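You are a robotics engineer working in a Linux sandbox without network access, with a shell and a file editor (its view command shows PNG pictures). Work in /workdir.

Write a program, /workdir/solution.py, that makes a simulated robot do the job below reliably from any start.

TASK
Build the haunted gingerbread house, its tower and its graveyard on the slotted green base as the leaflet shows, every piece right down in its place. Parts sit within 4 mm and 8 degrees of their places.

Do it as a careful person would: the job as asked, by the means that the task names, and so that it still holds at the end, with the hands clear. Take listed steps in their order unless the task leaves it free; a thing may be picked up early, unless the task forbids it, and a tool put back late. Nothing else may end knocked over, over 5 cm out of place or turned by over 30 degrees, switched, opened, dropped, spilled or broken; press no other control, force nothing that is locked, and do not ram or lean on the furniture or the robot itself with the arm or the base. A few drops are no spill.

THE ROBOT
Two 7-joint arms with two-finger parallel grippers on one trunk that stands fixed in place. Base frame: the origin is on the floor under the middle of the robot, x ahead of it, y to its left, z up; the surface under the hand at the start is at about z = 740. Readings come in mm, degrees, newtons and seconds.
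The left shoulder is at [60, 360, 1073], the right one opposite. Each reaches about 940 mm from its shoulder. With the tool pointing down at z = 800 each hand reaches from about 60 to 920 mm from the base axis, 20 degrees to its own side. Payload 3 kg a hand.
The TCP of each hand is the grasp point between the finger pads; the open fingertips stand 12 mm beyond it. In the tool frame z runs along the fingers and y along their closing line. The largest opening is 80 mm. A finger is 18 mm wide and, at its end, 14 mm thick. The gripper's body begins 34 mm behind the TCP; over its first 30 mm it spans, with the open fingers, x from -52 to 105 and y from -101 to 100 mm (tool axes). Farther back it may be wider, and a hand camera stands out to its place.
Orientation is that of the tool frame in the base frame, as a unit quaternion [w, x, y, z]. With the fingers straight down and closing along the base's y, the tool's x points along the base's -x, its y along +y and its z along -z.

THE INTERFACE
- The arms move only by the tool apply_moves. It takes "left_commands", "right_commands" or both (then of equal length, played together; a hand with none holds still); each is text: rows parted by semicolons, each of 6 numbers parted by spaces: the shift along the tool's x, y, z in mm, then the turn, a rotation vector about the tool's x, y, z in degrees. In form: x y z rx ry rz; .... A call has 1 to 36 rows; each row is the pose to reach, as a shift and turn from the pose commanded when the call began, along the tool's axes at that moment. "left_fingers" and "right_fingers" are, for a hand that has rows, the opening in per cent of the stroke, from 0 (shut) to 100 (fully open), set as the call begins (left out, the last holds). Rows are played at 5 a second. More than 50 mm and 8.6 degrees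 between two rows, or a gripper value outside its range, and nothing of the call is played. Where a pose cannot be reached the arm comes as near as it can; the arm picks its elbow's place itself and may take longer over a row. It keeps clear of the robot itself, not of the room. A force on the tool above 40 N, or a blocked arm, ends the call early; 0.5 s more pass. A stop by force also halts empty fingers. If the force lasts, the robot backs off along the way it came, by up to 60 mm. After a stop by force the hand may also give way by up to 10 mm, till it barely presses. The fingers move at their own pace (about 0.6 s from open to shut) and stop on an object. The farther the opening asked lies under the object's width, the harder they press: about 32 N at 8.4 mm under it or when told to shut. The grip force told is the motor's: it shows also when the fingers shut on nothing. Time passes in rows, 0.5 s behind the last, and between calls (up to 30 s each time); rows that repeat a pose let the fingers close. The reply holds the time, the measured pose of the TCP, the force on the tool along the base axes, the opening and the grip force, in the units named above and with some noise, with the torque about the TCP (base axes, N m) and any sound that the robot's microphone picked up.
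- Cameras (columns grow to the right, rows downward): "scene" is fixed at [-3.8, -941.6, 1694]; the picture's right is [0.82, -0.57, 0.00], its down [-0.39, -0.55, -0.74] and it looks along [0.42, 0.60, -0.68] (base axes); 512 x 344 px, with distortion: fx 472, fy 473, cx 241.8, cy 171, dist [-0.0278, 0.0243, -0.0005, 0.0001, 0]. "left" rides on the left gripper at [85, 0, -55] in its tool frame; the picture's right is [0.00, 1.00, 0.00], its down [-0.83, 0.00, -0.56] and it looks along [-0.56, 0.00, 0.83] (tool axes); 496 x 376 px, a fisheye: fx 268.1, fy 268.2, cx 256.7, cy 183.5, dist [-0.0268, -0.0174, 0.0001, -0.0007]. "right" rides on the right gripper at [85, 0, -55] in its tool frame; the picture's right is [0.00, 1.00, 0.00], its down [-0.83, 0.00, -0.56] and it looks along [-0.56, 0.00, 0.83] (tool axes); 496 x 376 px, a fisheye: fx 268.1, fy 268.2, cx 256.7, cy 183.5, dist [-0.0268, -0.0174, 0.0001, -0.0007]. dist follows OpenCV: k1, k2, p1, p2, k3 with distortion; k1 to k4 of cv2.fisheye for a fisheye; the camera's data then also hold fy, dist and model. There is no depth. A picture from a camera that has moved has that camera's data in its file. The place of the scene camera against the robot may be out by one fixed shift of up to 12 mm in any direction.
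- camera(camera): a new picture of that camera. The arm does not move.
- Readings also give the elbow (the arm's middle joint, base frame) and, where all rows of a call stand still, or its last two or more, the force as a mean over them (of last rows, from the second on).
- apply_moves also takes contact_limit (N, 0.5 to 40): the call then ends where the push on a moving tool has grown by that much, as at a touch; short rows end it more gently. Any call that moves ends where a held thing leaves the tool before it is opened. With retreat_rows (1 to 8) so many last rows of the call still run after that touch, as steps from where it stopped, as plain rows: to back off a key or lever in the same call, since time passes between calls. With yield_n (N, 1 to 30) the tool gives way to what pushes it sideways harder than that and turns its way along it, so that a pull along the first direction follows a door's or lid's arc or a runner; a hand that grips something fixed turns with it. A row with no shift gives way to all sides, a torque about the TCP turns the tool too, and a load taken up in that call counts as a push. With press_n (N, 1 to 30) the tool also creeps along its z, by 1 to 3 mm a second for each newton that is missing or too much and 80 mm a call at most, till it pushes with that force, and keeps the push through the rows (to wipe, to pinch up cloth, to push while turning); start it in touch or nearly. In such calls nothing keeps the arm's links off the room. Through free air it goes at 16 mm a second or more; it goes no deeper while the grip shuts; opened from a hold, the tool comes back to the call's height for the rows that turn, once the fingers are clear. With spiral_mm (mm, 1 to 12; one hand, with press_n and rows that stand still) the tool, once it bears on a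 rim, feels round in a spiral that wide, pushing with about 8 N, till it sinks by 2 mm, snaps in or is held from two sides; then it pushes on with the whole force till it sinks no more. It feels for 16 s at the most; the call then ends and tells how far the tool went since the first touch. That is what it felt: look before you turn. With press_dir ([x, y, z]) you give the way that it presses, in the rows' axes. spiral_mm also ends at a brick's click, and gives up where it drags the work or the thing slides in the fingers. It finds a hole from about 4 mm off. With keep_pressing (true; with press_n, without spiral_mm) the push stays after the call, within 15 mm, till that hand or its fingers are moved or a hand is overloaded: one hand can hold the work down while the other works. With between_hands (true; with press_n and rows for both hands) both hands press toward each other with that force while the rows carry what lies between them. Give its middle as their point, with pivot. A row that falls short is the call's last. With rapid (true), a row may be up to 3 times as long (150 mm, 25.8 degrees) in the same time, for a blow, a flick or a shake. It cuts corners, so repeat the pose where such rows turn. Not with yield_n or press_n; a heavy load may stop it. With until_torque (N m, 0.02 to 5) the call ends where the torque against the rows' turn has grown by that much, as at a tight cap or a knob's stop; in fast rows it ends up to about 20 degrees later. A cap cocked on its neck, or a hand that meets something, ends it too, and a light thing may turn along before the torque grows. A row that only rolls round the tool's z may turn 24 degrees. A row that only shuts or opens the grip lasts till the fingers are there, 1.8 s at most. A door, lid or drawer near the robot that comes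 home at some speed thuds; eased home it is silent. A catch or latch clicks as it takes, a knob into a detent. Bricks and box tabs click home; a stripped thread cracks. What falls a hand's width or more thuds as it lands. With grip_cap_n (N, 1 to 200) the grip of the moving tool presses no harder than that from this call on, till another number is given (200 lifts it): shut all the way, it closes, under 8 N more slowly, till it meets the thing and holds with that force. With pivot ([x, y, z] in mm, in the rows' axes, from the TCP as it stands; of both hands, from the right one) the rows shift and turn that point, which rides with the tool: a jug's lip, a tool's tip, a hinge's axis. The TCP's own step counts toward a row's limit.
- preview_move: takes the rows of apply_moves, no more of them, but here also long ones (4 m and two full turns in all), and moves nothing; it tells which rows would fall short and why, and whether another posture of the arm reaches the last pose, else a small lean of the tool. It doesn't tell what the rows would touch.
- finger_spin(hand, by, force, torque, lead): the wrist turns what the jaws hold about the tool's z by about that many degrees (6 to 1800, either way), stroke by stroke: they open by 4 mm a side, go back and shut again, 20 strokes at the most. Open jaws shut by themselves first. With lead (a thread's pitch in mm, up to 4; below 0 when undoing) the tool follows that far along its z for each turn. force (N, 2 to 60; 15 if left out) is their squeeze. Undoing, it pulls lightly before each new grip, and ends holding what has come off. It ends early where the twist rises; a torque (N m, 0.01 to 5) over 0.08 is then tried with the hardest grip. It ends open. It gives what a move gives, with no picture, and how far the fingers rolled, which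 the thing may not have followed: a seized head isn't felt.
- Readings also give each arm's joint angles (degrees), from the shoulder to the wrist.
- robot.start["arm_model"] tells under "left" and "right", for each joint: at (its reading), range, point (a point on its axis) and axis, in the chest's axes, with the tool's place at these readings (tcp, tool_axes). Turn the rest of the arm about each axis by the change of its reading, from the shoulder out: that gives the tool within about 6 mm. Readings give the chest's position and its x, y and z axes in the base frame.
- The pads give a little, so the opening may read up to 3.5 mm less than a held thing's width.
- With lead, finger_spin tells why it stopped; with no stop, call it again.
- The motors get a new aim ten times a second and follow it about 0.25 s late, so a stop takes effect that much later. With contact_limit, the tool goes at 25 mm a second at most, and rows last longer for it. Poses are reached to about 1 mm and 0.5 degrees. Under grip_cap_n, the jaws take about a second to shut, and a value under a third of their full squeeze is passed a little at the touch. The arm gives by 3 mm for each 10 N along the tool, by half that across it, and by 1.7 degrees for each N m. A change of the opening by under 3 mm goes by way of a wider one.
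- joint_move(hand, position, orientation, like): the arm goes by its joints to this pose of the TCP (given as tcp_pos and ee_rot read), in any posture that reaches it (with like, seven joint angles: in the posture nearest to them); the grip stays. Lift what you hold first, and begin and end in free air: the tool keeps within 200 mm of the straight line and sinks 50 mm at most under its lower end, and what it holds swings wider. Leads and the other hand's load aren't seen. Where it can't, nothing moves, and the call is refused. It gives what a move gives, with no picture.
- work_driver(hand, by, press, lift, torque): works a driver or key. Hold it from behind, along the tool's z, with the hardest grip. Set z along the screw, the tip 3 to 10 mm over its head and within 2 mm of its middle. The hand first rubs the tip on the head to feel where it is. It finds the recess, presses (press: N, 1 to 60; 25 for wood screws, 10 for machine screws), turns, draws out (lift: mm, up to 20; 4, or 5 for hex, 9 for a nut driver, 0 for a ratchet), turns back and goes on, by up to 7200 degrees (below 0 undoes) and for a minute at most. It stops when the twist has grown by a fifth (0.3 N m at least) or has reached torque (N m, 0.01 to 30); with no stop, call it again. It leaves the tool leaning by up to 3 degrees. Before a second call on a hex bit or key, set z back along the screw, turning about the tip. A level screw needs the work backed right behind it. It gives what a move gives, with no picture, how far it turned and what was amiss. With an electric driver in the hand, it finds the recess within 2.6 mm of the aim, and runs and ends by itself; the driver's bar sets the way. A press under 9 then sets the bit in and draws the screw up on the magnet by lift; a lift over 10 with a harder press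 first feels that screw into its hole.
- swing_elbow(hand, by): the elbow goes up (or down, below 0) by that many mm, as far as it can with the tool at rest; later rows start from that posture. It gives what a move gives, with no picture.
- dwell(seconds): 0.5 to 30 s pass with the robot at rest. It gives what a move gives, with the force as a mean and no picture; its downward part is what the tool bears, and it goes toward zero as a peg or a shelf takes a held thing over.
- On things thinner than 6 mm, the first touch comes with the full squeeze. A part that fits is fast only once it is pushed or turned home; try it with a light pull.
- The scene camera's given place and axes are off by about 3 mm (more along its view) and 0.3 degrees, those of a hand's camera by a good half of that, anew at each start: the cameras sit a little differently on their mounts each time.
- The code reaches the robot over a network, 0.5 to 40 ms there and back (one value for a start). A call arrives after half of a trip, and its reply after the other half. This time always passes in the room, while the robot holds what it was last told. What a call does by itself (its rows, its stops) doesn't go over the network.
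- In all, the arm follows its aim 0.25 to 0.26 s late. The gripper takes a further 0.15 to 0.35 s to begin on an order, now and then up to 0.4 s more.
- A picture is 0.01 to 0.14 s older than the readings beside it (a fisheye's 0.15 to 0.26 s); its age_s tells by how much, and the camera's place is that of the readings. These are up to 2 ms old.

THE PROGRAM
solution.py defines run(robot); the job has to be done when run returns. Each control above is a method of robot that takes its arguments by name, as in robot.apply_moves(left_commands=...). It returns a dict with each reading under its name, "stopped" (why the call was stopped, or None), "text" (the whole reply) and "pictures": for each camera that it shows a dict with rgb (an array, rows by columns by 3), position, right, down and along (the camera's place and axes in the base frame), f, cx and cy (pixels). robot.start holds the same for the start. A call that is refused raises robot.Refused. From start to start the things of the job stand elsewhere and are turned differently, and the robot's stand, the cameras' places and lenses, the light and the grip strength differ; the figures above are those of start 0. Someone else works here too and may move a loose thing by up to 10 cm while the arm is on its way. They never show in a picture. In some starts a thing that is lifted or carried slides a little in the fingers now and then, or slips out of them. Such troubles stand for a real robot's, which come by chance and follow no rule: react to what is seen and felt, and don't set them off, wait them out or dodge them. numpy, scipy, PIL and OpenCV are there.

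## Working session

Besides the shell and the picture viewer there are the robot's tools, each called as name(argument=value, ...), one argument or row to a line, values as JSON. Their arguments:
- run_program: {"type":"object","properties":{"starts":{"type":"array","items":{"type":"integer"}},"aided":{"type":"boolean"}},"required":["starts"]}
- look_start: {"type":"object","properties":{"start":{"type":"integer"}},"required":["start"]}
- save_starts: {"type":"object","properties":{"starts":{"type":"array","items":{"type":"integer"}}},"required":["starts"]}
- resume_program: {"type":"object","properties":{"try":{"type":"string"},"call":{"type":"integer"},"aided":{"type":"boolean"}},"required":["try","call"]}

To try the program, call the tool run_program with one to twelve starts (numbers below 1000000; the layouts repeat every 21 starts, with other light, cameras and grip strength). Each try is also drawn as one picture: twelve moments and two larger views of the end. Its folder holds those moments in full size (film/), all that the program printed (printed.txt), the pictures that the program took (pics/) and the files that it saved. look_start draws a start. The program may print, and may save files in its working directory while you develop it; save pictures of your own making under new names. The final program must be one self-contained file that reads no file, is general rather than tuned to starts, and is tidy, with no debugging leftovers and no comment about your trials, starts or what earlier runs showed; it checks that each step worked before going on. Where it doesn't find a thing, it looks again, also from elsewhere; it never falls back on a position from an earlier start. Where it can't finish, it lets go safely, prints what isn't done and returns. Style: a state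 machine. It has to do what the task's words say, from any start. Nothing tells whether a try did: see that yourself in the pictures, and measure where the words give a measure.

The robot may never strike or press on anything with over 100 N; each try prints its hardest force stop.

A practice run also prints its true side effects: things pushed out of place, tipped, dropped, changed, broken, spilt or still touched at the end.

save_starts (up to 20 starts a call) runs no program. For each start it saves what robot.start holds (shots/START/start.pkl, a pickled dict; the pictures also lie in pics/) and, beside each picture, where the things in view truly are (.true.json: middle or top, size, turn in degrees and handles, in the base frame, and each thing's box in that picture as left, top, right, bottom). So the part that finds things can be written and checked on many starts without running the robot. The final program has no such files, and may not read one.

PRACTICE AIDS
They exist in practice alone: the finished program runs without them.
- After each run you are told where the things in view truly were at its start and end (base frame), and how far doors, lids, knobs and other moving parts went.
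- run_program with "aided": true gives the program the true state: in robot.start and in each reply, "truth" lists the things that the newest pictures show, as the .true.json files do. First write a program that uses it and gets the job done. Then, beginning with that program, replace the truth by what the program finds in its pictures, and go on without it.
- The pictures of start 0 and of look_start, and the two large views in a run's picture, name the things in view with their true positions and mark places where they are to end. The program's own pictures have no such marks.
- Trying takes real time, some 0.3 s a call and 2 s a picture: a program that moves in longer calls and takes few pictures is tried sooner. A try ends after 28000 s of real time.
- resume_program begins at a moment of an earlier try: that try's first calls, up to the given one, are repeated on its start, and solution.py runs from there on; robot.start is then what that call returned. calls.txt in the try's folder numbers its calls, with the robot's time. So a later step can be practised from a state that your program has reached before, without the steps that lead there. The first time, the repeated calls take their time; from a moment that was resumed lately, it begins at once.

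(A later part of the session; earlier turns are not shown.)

```bash
cd /workdir/dev; cp -r src src_026; wc src/*.py; cat src/10_geom.py src/20_kit.py src/30_arm.py
```

```text
   232   1208   9473 src/10_geom.py
   240   1740  12048 src/20_kit.py
   209   1629  11942 src/30_arm.py
   278   1660  14091 src/40_world.py
   308   2073  17494 src/45_plan.py
   225   1222  11595 src/50_body.py
   378   2453  20169 src/60_view.py
   295   1987  16579 src/70_search.py
   285   1860  15883 src/80_eyes.py
   368   1834  17620 src/90_builder.py
  2818  17666 146894 total
"""Builds the haunted gingerbread house on its slotted base, in the order of the leaflet.

Every part is modelled as a few convex solids. The models are fitted to the hand cameras'
pictures, grasps are chosen against them, and a state machine (class Builder) takes each part
from where it is seen to its place. Lengths are in mm, angles in degrees, poses are 4x4 matrices.
"""
from collections import Counter
from copy import deepcopy
from dataclasses import dataclass, field, replace
from enum import Enum, auto
from functools import cache, cached_property, lru_cache, partial
from itertools import product

import cv2
import numpy as np
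from scipy.ndimage import grey_opening
from scipy.sparse.csgraph import dijkstra
from scipy.spatial import ConvexHull
from scipy.spatial.distance import cdist
from scipy.spatial.transform import Rotation

# ----------------------------------------------------------------------------------------------
# Geometry
# ----------------------------------------------------------------------------------------------

UP = np.array([0.0, 0.0, 1.0])


def pose_of(place=(0, 0, 0), rotation=np.eye(3)):
    pose = np.eye(4)
    pose[:3, :3], pose[:3, 3] = rotation, place
    return pose


def shift(x=0.0, y=0.0, z=0.0):
    return pose_of((x, y, z))


def turn(x=0.0, y=0.0, z=0.0):
    """The turn by a rotation vector, as a pose."""
    return pose_of(rotation=Rotation.from_rotvec([x, y, z], degrees=True).as_matrix())


def inverse(pose):
    return np.linalg.inv(pose)


def carry(pose, points):
    """The points, given in the frame of the pose (or of each pose), in the frame outside it."""
    place = pose[:3, 3] if pose.ndim == 2 else pose[..., None, :3, 3]
    return points @ np.swapaxes(pose[..., :3, :3], -1, -2) + place


def unit(vectors):
    return vectors / np.maximum(np.linalg.norm(vectors, axis=-1, keepdims=True), 1e-9)


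def dot(a, b):
    return (a * b).sum(-1)


def rotation_vector(rotation):
    return Rotation.from_matrix(rotation).as_rotvec(degrees=True)


def angle_between(a, b):
    return np.degrees(np.arccos(np.clip(dot(unit(a), unit(b)), -1, 1)))


def yaw_of(pose):
    return np.degrees(np.arctan2(pose[1, 0], pose[0, 0]))


def apart(a, b):
    """The distance and the angle between two poses."""
    return np.linalg.norm(a[:3, 3] - b[:3, 3]), np.linalg.norm(rotation_vector(a[:3, :3].T @ b[:3, :3]))


def along_line(a, b, spacing):
    """Points spread evenly between a and b, and the length that each stands for."""
    length = np.linalg.norm(b - a)
    count = max(1, round(length / spacing))
    return a + np.outer((np.arange(count) + 0.5) / count, b - a), length / count


# A point on an edge: its direction, the normals of the two faces, and the way into the material.
EDGE = np.dtype([("at", float, 3), ("along", float, 3), ("one", float, 3), ("other", float, 3),
                 ("inward", float, 3), ("length", float), ("colour", int)])
# A point on a face.
SPOT = np.dtype([("at", float, 3), ("normal", float, 3), ("area", float), ("colour", int)])


def edge_points(a, b, one, other, inward, colour, spacing):
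    points, length = along_line(a, b, spacing)
    return [(p, unit(b - a), one, other, unit(inward), length, colour) for p in points]


class Solid:
    """A convex piece of one colour."""

    def __init__(self, corners, colour, spacing=3.5):
        hull = ConvexHull(np.array(corners, float))
        self.colour, self.corners = colour, hull.points[hull.vertices]
        self.planes = np.unique(hull.equations.round(4), axis=0)
        edges, spots = [], []
        for i, triangle in enumerate(hull.simplices):
            normal = hull.equations[i, :3]
            for k, j in enumerate(hull.neighbors[i]):
                beside = hull.equations[j, :3]
                if j > i and normal @ beside < 0.9999:
                    a, b = hull.points[np.delete(triangle, k)]
                    edges += edge_points(a, b, normal, beside, -normal - beside, colour, spacing)
            a, b, c = hull.points[triangle]
            area = np.linalg.norm(np.cross(b - a, c - a)) / 2
            count = max(1, round(area / (1.6 * spacing) ** 2))
            for n in range(count):
                u, v = np.sqrt((n + 0.5) / count), (0.5 + 0.618 * n) % 1
                spots.append((a + u * (b - a + v * (c - b)), normal, area / count, colour))
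        self.edges, self.spots = np.array(edges, EDGE), np.array(spots, SPOT)

    def outside(self, points):
        """How far the points lie outside the solid (below zero: inside)."""
        return (points @ self.planes[:, :3].T + self.planes[:, 3]).max(-1)

    def entry(self, eye, rays):
        """How far each ray from the eye runs until it enters the solid (inf if it misses)."""
        slope = rays @ self.planes[:, :3].T
        reach = -(eye @ self.planes[:, :3].T + self.planes[:, 3]) / np.where(slope == 0, 1e-12, slope)
        enter = np.where(slope < 0, reach, 0).max(1)
        return np.where(enter < np.where(slope >= 0, reach, np.inf).min(1), enter, np.inf)


def block(x, y, z, colour, spacing=3.5):
    return Solid(list(product(x, y, z)), colour, spacing)


def square(width, z, colour):
    return block((-width / 2, width / 2), (-width / 2, width / 2), z, colour)


def plate(outline, thickness, colour):
    """A flat piece with this outline in x and z."""
    return Solid([(x, y, z) for x, z in outline for y in (-thickness / 2, thickness / 2)], colour)


def circle(radius, count=20):
    angles = np.linspace(0, 2 * np.pi, count, endpoint=False)
    return radius * np.column_stack([np.cos(angles), np.sin(angles)])


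def lathe(profile, colour):
    """A round piece about z with this profile of radius and height."""
    return Solid([(x, y, z) for radius, z in profile for x, y in circle(radius)], colour)


def rectangle(width, depth):
    return np.array([(-1, -1), (1, -1), (1, 1), (-1, 1)]) * (width / 2, depth / 2)


def slab(x, y, z, rounding, colour):
    """A level board with rounded corners."""
    ring = circle(rounding, 12)
    inner = product((x[0] + rounding, x[1] - rounding), (y[0] + rounding, y[1] - rounding))
    return Solid([(u, v, w) for corner in inner for u, v in ring + corner for w in z], colour, 9)


def rim(outline, middle, colour):
    """The edge points of a level outline that has this colour around it."""
    corners = np.column_stack([outline, np.zeros(len(outline))]) + middle
    edges = []
    for a, b in zip(corners, np.roll(corners, -1, 0)):
        edges += edge_points(a, b, UP, -UP, np.cross(b - a, UP), colour, 6.0)
    return np.array(edges, EDGE)


def piping(outline, colour):
    """The points of a raised line that runs round this outline in x and z on both faces of a panel."""
    edges = []
    for side in (-1, 1):
        corners, face = np.array([(x, 4 * side, z) for x, z in outline], float), np.array([0.0, side, 0])
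        for a, b in zip(corners, np.roll(corners, -1, 0)):
            edges += edge_points(a, b, face, -face, np.cross(b - a, face) - face, colour, 4.5)
    return np.array(edges, EDGE)


class Shape:
    """Convex solids that move as one, and rims drawn on them."""

    def __init__(self, solids, rims=()):
        self.solids = solids
        self.corners = np.concatenate([s.corners for s in solids])
        self.middle = (self.corners.min(0) + self.corners.max(0)) / 2
        self.radius = np.linalg.norm(self.corners - self.middle, axis=1).max()
        edges, spots = np.concatenate([s.edges for s in solids]), np.concatenate([s.spots for s in solids])
        self.spots = spots[self.outside(spots["at"] + 0.3 * spots["normal"]) > 0]
        self.edges = np.concatenate([edges, *rims])
        self.skin = np.concatenate([self.corners, edges["at"], self.spots["at"]])

    def outside(self, points):
        return np.min([s.outside(points) for s in self.solids], axis=0)

    def entry(self, pose, eye, rays):
        """How far each ray runs until it meets the shape at this pose."""
        eye, rays = carry(inverse(pose), eye), rays @ pose[:3, :3]
        reach = np.full(len(rays), np.inf)
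        near = np.linalg.norm(np.cross(rays, self.middle - eye), axis=1) < self.radius
        if near.any():
            reach[near] = np.min([s.entry(eye, rays[near]) for s in self.solids], axis=0)
        return reach

    def outline(self, pose, eye):
        """The edge points of the shape at this pose that the eye sees against something else."""
        eye, edges = carry(inverse(pose), eye), self.edges
        sight = unit(edges["at"] - eye)
        keep = dot(sight, edges["one"]) * dot(sight, edges["other"]) < 0
        edges, sight = edges[keep], sight[keep]
        outward = np.cross(sight, edges["along"])
        edges["length"] *= np.linalg.norm(outward, axis=1)
        outward = -unit(outward) * np.sign(dot(outward, edges["inward"]))[:, None]
        flat = dot(edges["one"], edges["other"]) < -0.999
        beside, reach = unit(edges["at"] + 0.7 * outward - eye), np.linalg.norm(edges["at"] - eye, axis=1)
        keep = np.ones(len(edges), bool)
        for solid in self.solids:
            met = solid.entry(eye, beside)
            hidden = np.where(edges["colour"] == solid.colour, met < np.inf, met < reach + 1)
            keep &= np.where(flat, met > reach - 6, ~hidden)
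        edges = edges[keep]
        edges["at"], edges["along"] = carry(pose, edges["at"]), edges["along"] @ pose[:3, :3].T
        edges["inward"] = -outward[keep] @ pose[:3, :3].T
        return edges


# ----------------------------------------------------------------------------------------------
# The kit. A part's frame has z up and its origin where the part's tab or peg meets its body.
# ----------------------------------------------------------------------------------------------

PALE, BLUE, WOOD, GREEN, BISCUIT, PURPLE, ORANGE, BRICK, STONE, LIQUORICE, YELLOW, BLACK, ICING = range(13)

TABLE_Z, RACK_Z, BASE_Z = 740.0, 764.5, 768.0
PEG, PANEL, PLAY = 9.5, 7.0, 1.0


@dataclass(eq=False)
class Kind:
    """A sort of part.
    holds: places for the pads, as (middle, heading of the closing line, its slant, cost).
    peg: the length of its tab, or the sort of its peg.
    sides: in how many headings it has the same form; faces: in how many it also looks the same.
    rests: the tilts at which it can rest. marks: spots of colour that tell how it is turned.
    flip: the turn end over end after which it has much the same outline, if there is one."""
    name: str
    shape: Shape
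    holds: list
    peg: object = None
    sides: int = 2
    faces: int = 2
    rests: tuple = (0, 90)
    marks: np.ndarray = None
    flip: np.ndarray = None

    def twist(self, steps):
        return turn(z=360 * steps / self.sides)

    def seatings(self, pose):
        """The poses that it may have in the socket for this pose: upright or, if it is a panel, leaning."""
        upright = shift(*pose[:3, 3]) @ turn(z=yaw_of(pose))
        return [upright @ turn(x=lean) for lean in ((0, -7.5, 7.5) if self.sides == 2 and self.peg else (0,))]

    def fits(self, peg):
        """Whether it can stand, on its shoulders, in the slot or hole that is made for this tab or peg."""
        if all(isinstance(length, (int, float)) for length in (peg, self.peg)):
            return self.peg <= peg < np.ptp(self.shape.corners[self.shape.corners[:, 2] < 1, 0])
        return peg is not None and peg == self.peg


ACROSS, ALONG, ROUND = 0, 90, 24


def tab(length, colour):
    return block((-length / 2, length / 2), (-PANEL / 2, PANEL / 2), (-PEG, 0), colour)


def round_peg(colour):
    return lathe([(6.0, -PEG), (6.9, 1 - PEG), (6.9, 0)], colour)


def marks(colour, *places):
    """Spots of this colour at these (place, normal)."""
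    return np.array([(place, normal, 1, colour) for place, normal in places], SPOT)


def face_holds(*places):
    """Holds across a panel's thickness at these (x, z, cost) and at their mirror images."""
    return [((side * x, 0, z), ACROSS, 0, cost) for x, z, cost in places for side in {1, -1 if x else 1}]


def middle_holds(heading, *places):
    """Holds on a part's axis at these (z, cost)."""
    return [((0, 0, z), heading, 0, cost) for z, cost in places]


TAB_HOLDS = middle_holds(ALONG, (-11, 2))


def gable(name, tab_length):
    wall = plate([(-45, 0), (45, 0), (45, 59.5), (0, 104.5), (-45, 59.5)], PANEL, BISCUIT)
    holds = face_holds((0, 84, 0), (0, 91, 0.2), (12, 76, 0.1), (23, 65, 0.1), (34, 52, 0.3), (34, 32, 0.5))
    icing = piping([(-42, 4), (42, 4), (42, 58), (0, 100), (-42, 58)], ICING)
    return Kind(name, Shape([wall, tab(tab_length, BISCUIT)], [icing]), holds + TAB_HOLDS, tab_length)


def side_wall():
    wall = block((-30.5, 30.5), (-PANEL / 2, PANEL / 2), (0, 58), BISCUIT)
    holds = face_holds((0, 47, 0), (0, 53, 0.2), (20, 48, 0.2), (23, 53, 0.4))
    holds += middle_holds(ALONG, (47, 0.2), (53, 0.3), (32, 0.2), (12, 0.6)) + TAB_HOLDS
    icing = piping([(-27.5, 4), (27.5, 4), (27.5, 55), (-27.5, 55)], ICING)
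    return Kind("side wall", Shape([wall, tab(40, BISCUIT)], [icing]), holds, 40)


def fence():
    solids = [tab(56, STONE), block((-36.5, 36.5), (-PANEL / 2, PANEL / 2), (0, 7), STONE),
              block((-36.5, 36.5), (-PANEL / 2, PANEL / 2), (14.5, 19), STONE)]
    solids += [plate([(x - 3.5, 7), (x + 3.5, 7), (x + 3.5, 23), (x, 28.5), (x - 3.5, 23)], PANEL, STONE)
               for x in range(-33, 34, 11)]
    holds = face_holds((0, 14, 0), (0, 20, 0.2), (11, 16, 0.1), (22, 16, 0.2), (27.5, 19, 0.4))
    return Kind("fence", Shape(solids), holds + middle_holds(ALONG, (15, 0.8), (19, 0.9), (6, 1)) + TAB_HOLDS, 56)


def gravestone():
    head = [(x, 22 + z) for x, z in circle(13, 16) if z > -1] + [(-13, 0), (13, 0)]
    holds = face_holds((0, 20, 0), (0, 27, 0.1), (6, 23, 0.2), (8, 27, 0.3))
    holds += middle_holds(ALONG, (18, 0.1), (25, 0.3), (5, 0.8))
    return Kind("gravestone", Shape([plate(head, PANEL, STONE), tab(16, STONE)]), holds, 16)


def tree():
    solids = [tab(21.5, LIQUORICE), block((-12.5, 12.5), (-PANEL / 2, PANEL / 2), (0, 6), LIQUORICE),
              plate([(-5, 6), (5, 6), (4.2, 79), (0, 82), (-4.2, 79)], PANEL, LIQUORICE)]
    for side in (-1, 1):
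        for a, b, radius in (((0, 32), (18, 44), 3), ((18, 44), (20, 58), 3),
                             ((0, 62), (12, 73), 2.6), ((12, 73), (13.5, 87), 2.6)):
            ends = [(side * (x + u), z + v) for x, z in (a, b) for u, v in circle(radius, 8)]
            solids.append(plate(ends, PANEL, LIQUORICE))
    holds = face_holds((0, 68, 0), (0, 75, 0.2), (0, 58, 0.2)) + middle_holds(ALONG, (81, 0.7), (55, 0.5), (47, 0.5), (18, 0.6), (-2, 1))
< truncated lines 357-435 >
...(6, "spire", shift(z=40), "slim drum"), Place(6, "chimney", shift(z=72.6), "roof"),
            Place(7, "pumpkin", shift(-66, -40)), Place(7, "ghost", shift(-108, -34)),
            Place(7, "tree", shift(-110, 40)),
            Place(8, "gravestone", shift(32, -36)), Place(8, "gravestone", shift(70, -36)),
            Place(8, "gravestone", shift(108, -36)),
            Place(9, "fence", shift(-90, -76)), Place(9, "fence", shift(70, -76))]


def base_shape():
    """The green base, with its origin in the middle of its top."""
    slots = [(-25, 65, 70, PANEL), (-25, -5, 50, PANEL), (-66.5, 30, PANEL, 40), (16.5, 30, PANEL, 40),
             (-110, 40, 22, PANEL), (32, -36, 16, PANEL), (70, -36, 16, PANEL), (108, -36, 16, PANEL),
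             (-90, -76, 56, PANEL), (70, -76, 56, PANEL)]
    rims = [rim(rectangle(w + PLAY, d + PLAY), (x, y, 0), GREEN) for x, y, w, d in slots]
    rims += [rim(circle(7.7, 12), (x, y, 0), GREEN) for x, y in ((72, 42), (-108, -34), (-66, -40))]
    rims += [rim(rectangle(23.1, 10.6), (-25 + 2 * (-1) ** n, -20 - 15 * n, 0.6), GREEN) for n in range(5)]
    return Shape([slab((-142, 142), (-92, 92), (-16, 0), 8, GREEN)], rims)


# The bench is the mat with its two racks; its origin is the mat's middle, level with the racks' tops.
RACK_SLOTS = [("window gable", -215, 100), ("tree", -320, 100), ("door gable", -215, 10), ("side wall", -320, 10),
              ("side wall", -215, -45), ("fence", -320, -45), ("fence", -215, -100),
              ("gravestone", 195, -112), ("gravestone", 253, -112), ("gravestone", 311, -112)]
RACK_HOLES = [("wide drum", 195, 0), ("slim drum", 265, 0), ("spire", 335, 0), ("pumpkin", 195, -60), ("ghost", 265, -60),
              ("chimney", 335, -60)]


def bench_shape():
    slabs = [slab((-387, 387), (-162, 162), (-24.5, -12.5), 5, BLUE),
             slab((-365, -164), (-122, 122), (-12.5, 0), 6, WOOD), slab((165, 365), (-130, 30), (-12.5, 0), 6, WOOD)]
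    return Shape(slabs, [rim(rectangle(13, 13) if name == "chimney" else circle(7.7, 12), (x, y, 0), WOOD)
                         for name, x, y in RACK_HOLES])


def leaflet_shape():
    """The leaning sheet and its green view from above, with the origin in the middle of its foot."""
    lean = shift(z=2) @ turn(x=-28.5)
    boxes = ((((-210, 210), (0, 3), (0, 299)), PALE), (((73, 179), (-1.5, 0), (12, 80)), GREEN),
             (((95, 137), (-2, -1.5), (41, 74)), PURPLE))
    return Shape([Solid(carry(lean, np.array(list(product(*box)), float)), colour, 9) for box, colour in boxes])


BASE, BENCH, LEAFLET = base_shape(), bench_shape(), leaflet_shape()
PATH = Shape([block((-39, -11), (-86, -14), (0, 0.6), PALE, 100)])
# The part of the table that is searched and the drop before it, in the bench's frame, and what the leaflet covers, in its own.
TABLE_TOP = block((-560, 560), (-205, 260), (-200, 200), PALE, 900)
BRINK = Shape([block((-1500, 1500), (-1500, -205), (-26, -25), PALE, 900)])
LEAFLET_SHADE = block((-210, 210), (0, 400), (-50, 400), PALE, 900)


# ----------------------------------------------------------------------------------------------
# The robot's body
# ----------------------------------------------------------------------------------------------

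HANDS = ("left", "right")
OTHER = {"left": "right", "right": "left"}
STROKE = 80.0
DOWN = turn(y=180)
# The hand's camera in the tool's frame; its axes are the picture's right, down and line of sight.
LENS = pose_of((85, 0, -55), np.array([[0, 1, 0], [-0.8263, 0, -0.5632], [-0.5632, 0, 0.8263]]).T)

# Boxes (x, y, z ranges in the tool's frame): a finger, with y counted from its pad, and the hand.
FINGER = [((-9, 9), (0, 13.4), (-4.5, 12.4)), ((-10, 10), (8, 19.5), (-13, -4.5)), ((-10.5, 10.5), (10, 26), (-34, -13))]
PALM = [((-18, 18), (-96, 96), (-42, -34)), ((-22, 22), (-103, 103), (-78, -40)), ((-30, 30), (-103, 103), (-105, -78)),
        ((-52, -22), (-16, 16), (-82, -43)), ((74, 110), (-14, 14), (-80, -45)), ((28, 76), (-6, 6), (-97, -66)),
        ((-45, 45), (-45, 45), (-200, -100)), ((-24, 24), (-100, 100), (-146, -105))]
HAND_BALLS = np.array([(0, 0, -12, 30), (0, -72, -70, 45), (0, -25, -70, 48), (0, 25, -70, 48), (0, 72, -70, 45),
                       (0, -40, -10, 28), (0, 40, -10, 28), (90, 0, -63, 26), (-35, 0, -62, 30), (0, 0, -140, 55),
                       (0, -72, -120, 36), (0, 72, -120, 36)], float)
# Balls that cover the forearm: how far each lies back from the wrist and towards the other arm, and its radius.
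FOREARM_BALLS = np.array([(0, 0, 62), (0, 78, 64), (70, 75, 52), (100, 0, 52), (140, 62, 52), (200, 22, 68), (280, 0, 72)], float)
PAD_Z, TIP_Z, APPROACH, STAND_OFF, BERTH, SLACK = 4.0, 12.4, 40.0, 150.0, 42.0, 11.0
MIRROR = np.array([1, -1, 1])


def gripper_boxes(gap, sweep=0.0):
    """The low and high corners of the gripper's boxes, drawn out backwards by sweep."""
    finger = np.array(FINGER, float) + [[0], [gap / 2], [0]]
    boxes = np.sort(np.concatenate([finger, finger * MIRROR[:, None], PALM]), axis=2)
    return boxes[..., 0] - (0, 0, sweep), boxes[..., 1]


def box_depth(points, boxes):
    """How deep each point lies in the boxes (below zero: outside)."""
    low, high = boxes
    return np.minimum(points[:, None] - low, high - points[:, None]).min(2).max(1)


def box_skin(boxes, spacing, sweep=0.0):
    """Points on the outside of these boxes, drawn out backwards by sweep."""
    low, high = np.array(boxes, float)[..., 0] - (0, 0, sweep), np.array(boxes, float)[..., 1]
    points = np.array([point for a, b in zip(low, high) for point in product(
        *(np.linspace(u, v, 1 + int(np.ceil((v - u) / spacing))) for u, v in zip(a, b)))])
    return points[box_depth(points, (low, high)) < 0.1]


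FINGER_SKIN, PALM_SKIN = box_skin(FINGER, 4.5), box_skin(PALM[:6], 9)
WRIST_SKIN = box_skin(PALM[6:], 20)


@dataclass
class Grasps:
    """All grasps of a kind: the tool's poses in the part's frame by side and number, the part's
    width between the pads and the cost by number."""
    tools: np.ndarray
    widths: np.ndarray
    costs: np.ndarray


def pad_points(kind, heading, lean):
    """Where on the pads (x, z, cost) a hold may lie with the tool at this lean: in their middle; from the
    side also at their tips, and on a panel's rim at their corners, as a lying part needs."""
    points, tilt = [(0, PAD_Z, 0)], np.radians(90 - abs(lean))
    if kind.sides > 2 and 60 <= abs(lean) <= 150:
        points.append((0, PAD_Z + 4, 1.6))
    if kind.sides == 2 and kind.peg and heading == ALONG and 35 < abs(lean) < 145:
        inset = min(9, 1.2 / max(abs(np.sin(tilt)), 0.01))
        points.append(((9 - inset) * np.sign(lean * tilt), TIP_Z - (2.4 - inset * abs(np.sin(tilt))) / np.cos(tilt),
                       2 + 3 * abs(tilt)))
    return points


@cache
def grasps_of(kind):
    """Each hold of the kind, with the tool leaning about the closing line as far as it can."""
    found = []
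    leans = range(-180, 180, 15 if kind.sides == ROUND else 10)
    for (middle, heading, slant, cost), lean in product(kind.holds, leans):
        for x, z, price in pad_points(kind, heading, lean):
            tool = shift(*middle) @ turn(y=slant) @ turn(z=heading) @ turn(y=lean) @ DOWN @ shift(-x, 0, -z)
            skin = carry(inverse(tool), kind.shape.skin)
            pinched = skin[(np.abs(skin[:, [0, 2]] - (0, PAD_Z)) < 9).all(1), 1]
            if len(pinched) < 4:
                continue
            width, aside = np.ptp(pinched), (pinched.max() + pinched.min()) / 2
            if width < STROKE - 4 and box_depth(skin - (0, aside, 0), gripper_boxes(width + 3, APPROACH)).max() < -1:
                found.append((tool @ shift(y=aside), width, cost + price))
    tools, widths, costs = map(np.array, zip(*found))
    return Grasps(np.array([kind.twist(side) @ tools for side in range(kind.sides)]), widths, costs)


def gripper_gaps(width, tools, widths):
    """The gaps between a gripper at the origin and one at each of these poses, as both come and go along their
    fingers and open these by the slack from their widths."""
    low, high = gripper_boxes(0, STAND_OFF)
    outward = np.outer(np.repeat([1, -1, 0], [len(FINGER), len(FINGER), len(PALM)]), (0, 1, 0))
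    halves, middles = (high - low) / 2 + np.abs(outward) * SLACK / 4, (high + low) / 2 + outward * SLACK / 4
    theirs = tools[:, :3, :3].transpose(0, 2, 1)
    own = np.broadcast_to(np.eye(3), theirs.shape)
    axes = unit(np.concatenate([own, theirs, np.cross(own[:, :, None], theirs[:, None]).reshape(-1, 9, 3)], 1))
    here, there, own_reach, their_reach = map(np.float32, (
        axes @ (middles + outward * width / 2).T, axes @ carry(tools, middles + outward * widths[:, None, None] / 2).swapaxes(1, 2),
        np.abs(axes) @ halves.T, np.abs(axes @ tools[:, :3, :3]) @ halves.T))
    return (np.abs(here[..., None] - there[:, :, None]) - own_reach[..., None] - their_reach[:, :, None]).max(1).min((1, 2))


class Arm:
    """An arm's kinematics, from the robot's own description. Works on many postures at once. Its rival
    is the other arm when parked, as balls."""

    def __init__(self, model, chest):
        self.at = np.array(model["at"], float)
        self.low, self.high = np.array(model["range"], float).T
        self.points = carry(chest, np.array(model["point"], float))
        self.axes = unit(np.array(model["axis"], float)) @ chest[:3, :3].T
        tool_axes = Rotation.from_matrix(np.array(model["tool_axes"], float).T).as_matrix()
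        self.tool = chest @ pose_of(model["tcp"], tool_axes)
        self.shoulder = self.points[0]
        self.roll_sign = np.sign(self.axes[6] @ self.tool[:3, 2])
        self.home = self.solve((shift(370, 1.45 * self.shoulder[1], 1080) @ DOWN)[None])[0][0]
        self.trunk = np.array([(*(self.shoulder - (0, 0, drop)), 110) for drop in (0, 150, 300)])
        self.rival = None

    def forward(self, joints):
        """The tool's poses, and a point on each joint's axis with that axis."""
        moved = np.tile(np.eye(4), (len(joints), 1, 1))
        points, axes = [], []
        for point, axis, change in zip(self.points, self.axes, np.radians(joints - self.at).T):
            points.append(moved[:, :3, :3] @ point + moved[:, :3, 3])
            axes.append(moved[:, :3, :3] @ axis)
            cross = np.cross(np.eye(3), axis)
            step = np.tile(np.eye(4), (len(joints), 1, 1))
            step[:, :3, :3] += np.sin(change)[:, None, None] * cross + (1 - np.cos(change))[:, None, None] * (cross @ cross)
            step[:, :3, 3] = point - step[:, :3, :3] @ point
            moved = moved @ step
        return moved @ self.tool, np.stack(points, 1), np.stack(axes, 1)

    def step_towards(self, joints, goals, ease):
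        """One damped step towards the goals that also eases the elbow up. Returns joints and misses."""
        tools, points, axes = self.forward(joints)
        twist = Rotation.from_matrix(goals[:, :3, :3] @ tools[:, :3, :3].transpose(0, 2, 1)).as_rotvec()
        error = np.hstack([(goals[:, :3, 3] - tools[:, :3, 3]) / 300, twist])
        miss = np.linalg.norm(error, axis=1)
        error *= np.minimum(1, 0.4 / np.maximum(miss, 1e-9))[:, None]
        rates = np.concatenate([np.cross(axes, tools[:, None, :3, 3] - points) / 300, axes], 2)
        wish = -ease * np.radians(joints) * (0, 0, 1, 0, 0.3, 0, 0)
        stiffness = rates.transpose(0, 2, 1) @ rates + (1e-4 + 0.05 * miss ** 2)[:, None, None] * np.eye(6)
        wanted = error - (wish[:, None] @ rates)[:, 0]
        change = (rates @ np.linalg.solve(stiffness, wanted[..., None]))[..., 0] + wish
        joints = joints + np.degrees(np.clip(change, -0.4, 0.4))
        joints[:, :6] = np.clip(joints[:, :6], self.low[:6] + (4, 4, 4, 24, 4, 6), self.high[:6] - 4)
        return joints, 300 * miss

    def solve(self, goals, joints=None):
        """An elbow-up posture for each goal, near the joints if given, and its strain (inf where the
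        goal is out of reach)."""
        if not len(goals):
            return np.zeros((0, 7)), np.zeros(0)
        middle = (self.low[6] + self.high[6]) / 2
        if joints is None:
            reach = goals[:, :3, 3] - 200 * goals[:, :3, 2] - self.shoulder
            joints = np.tile([0.0, 25, 0, 105, 0, 50, 0], (len(goals), 1))
            joints[:, 0] = np.degrees(np.arctan2(reach[:, 1], reach[:, 0])) * np.sign(self.axes[0, 2])
            off = self.forward(joints)[0][:, :3, :3].transpose(0, 2, 1) @ goals[:, :3, :3]
            joints[:, 6] = self.roll_sign * np.degrees(np.arctan2(off[:, 1, 0] - off[:, 0, 1], off[:, 0, 0] + off[:, 1, 1]))
            for _ in range(14):
                joints, _ = self.step_towards(joints, goals, 0.3)
            joints[:, 6] = (joints[:, 6] - middle + 180) % 360 - 180 + middle
        for _ in range(8):
            joints, miss = self.step_towards(joints, goals, 0.0)
        return joints, np.where(miss < 0.5, self.strain(joints), np.inf)

    def strain(self, joints):
        """A cost for postures near full stretch, near a straight wrist or near a joint's end."""
        room = np.minimum(joints - self.low, self.high - joints)
        cost = (np.maximum(0, 62 - joints[:, 3]) / 20) ** 2 + (np.maximum(0, 22 - joints[:, 5]) / 16) ** 2
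        cost += ((np.maximum(0, 30 - room) / 20) ** 2 * (1, 1, 1, 0.3, 1, 0, 1)).sum(1) + (joints[:, 4] / 150) ** 2
        return np.where((room[:, 6] > 7) & (joints[:, 3] > 37), cost, np.inf)

    def balls(self, joints):
        """Balls (x, y, z, radius) that cover the arm, from the upper arm to the wrist."""
        tools, points, axes = self.forward(joints)
        elbow, wrist, axes = points[:, 3], points[:, 4], axes * np.sign(self.shoulder[1])
        chain = [((self.shoulder + elbow) / 2, 80), (elbow, 95)]
        chain += [(wrist + back * axes[:, 4] - inward * axes[:, 5], radius) for back, inward, radius in FOREARM_BALLS]
        chain += [(tools[:, :3, 3] - back * tools[:, :3, 2], radius) for back, radius in ((207, 55), (250, 50))]
        return np.stack([np.column_stack([middle, np.full(len(tools), radius)]) for middle, radius in chain], 1)

    def all_balls(self, joints):
        """Balls that cover the arm and its hand."""
        hand = np.tile(HAND_BALLS, (len(joints), 1, 1))
        hand[..., :3] = carry(self.forward(joints)[0], HAND_BALLS[:, :3])
        return np.concatenate([self.balls(joints), hand], 1)


def arms_of(start):
    """The two arms, from the robot's first reading."""
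    chest = pose_of(start["chest position"], np.array(start["chest axes"]).T)
    arms = {hand: Arm(start["arm_model"][hand], chest) for hand in HANDS}
    for hand, arm in arms.items():
        arms[OTHER[hand]].rival = arm.all_balls(arm.home[None])[0] + (0, 0, 0, BERTH)
    return arms


def ball_gap(sets, balls):
    """The gap between each set of balls and these balls."""
    return (np.linalg.norm(sets[..., None, :3] - balls[:, :3], axis=-1) - sets[..., None, 3] - balls[:, 3]).min((-1, -2))
```

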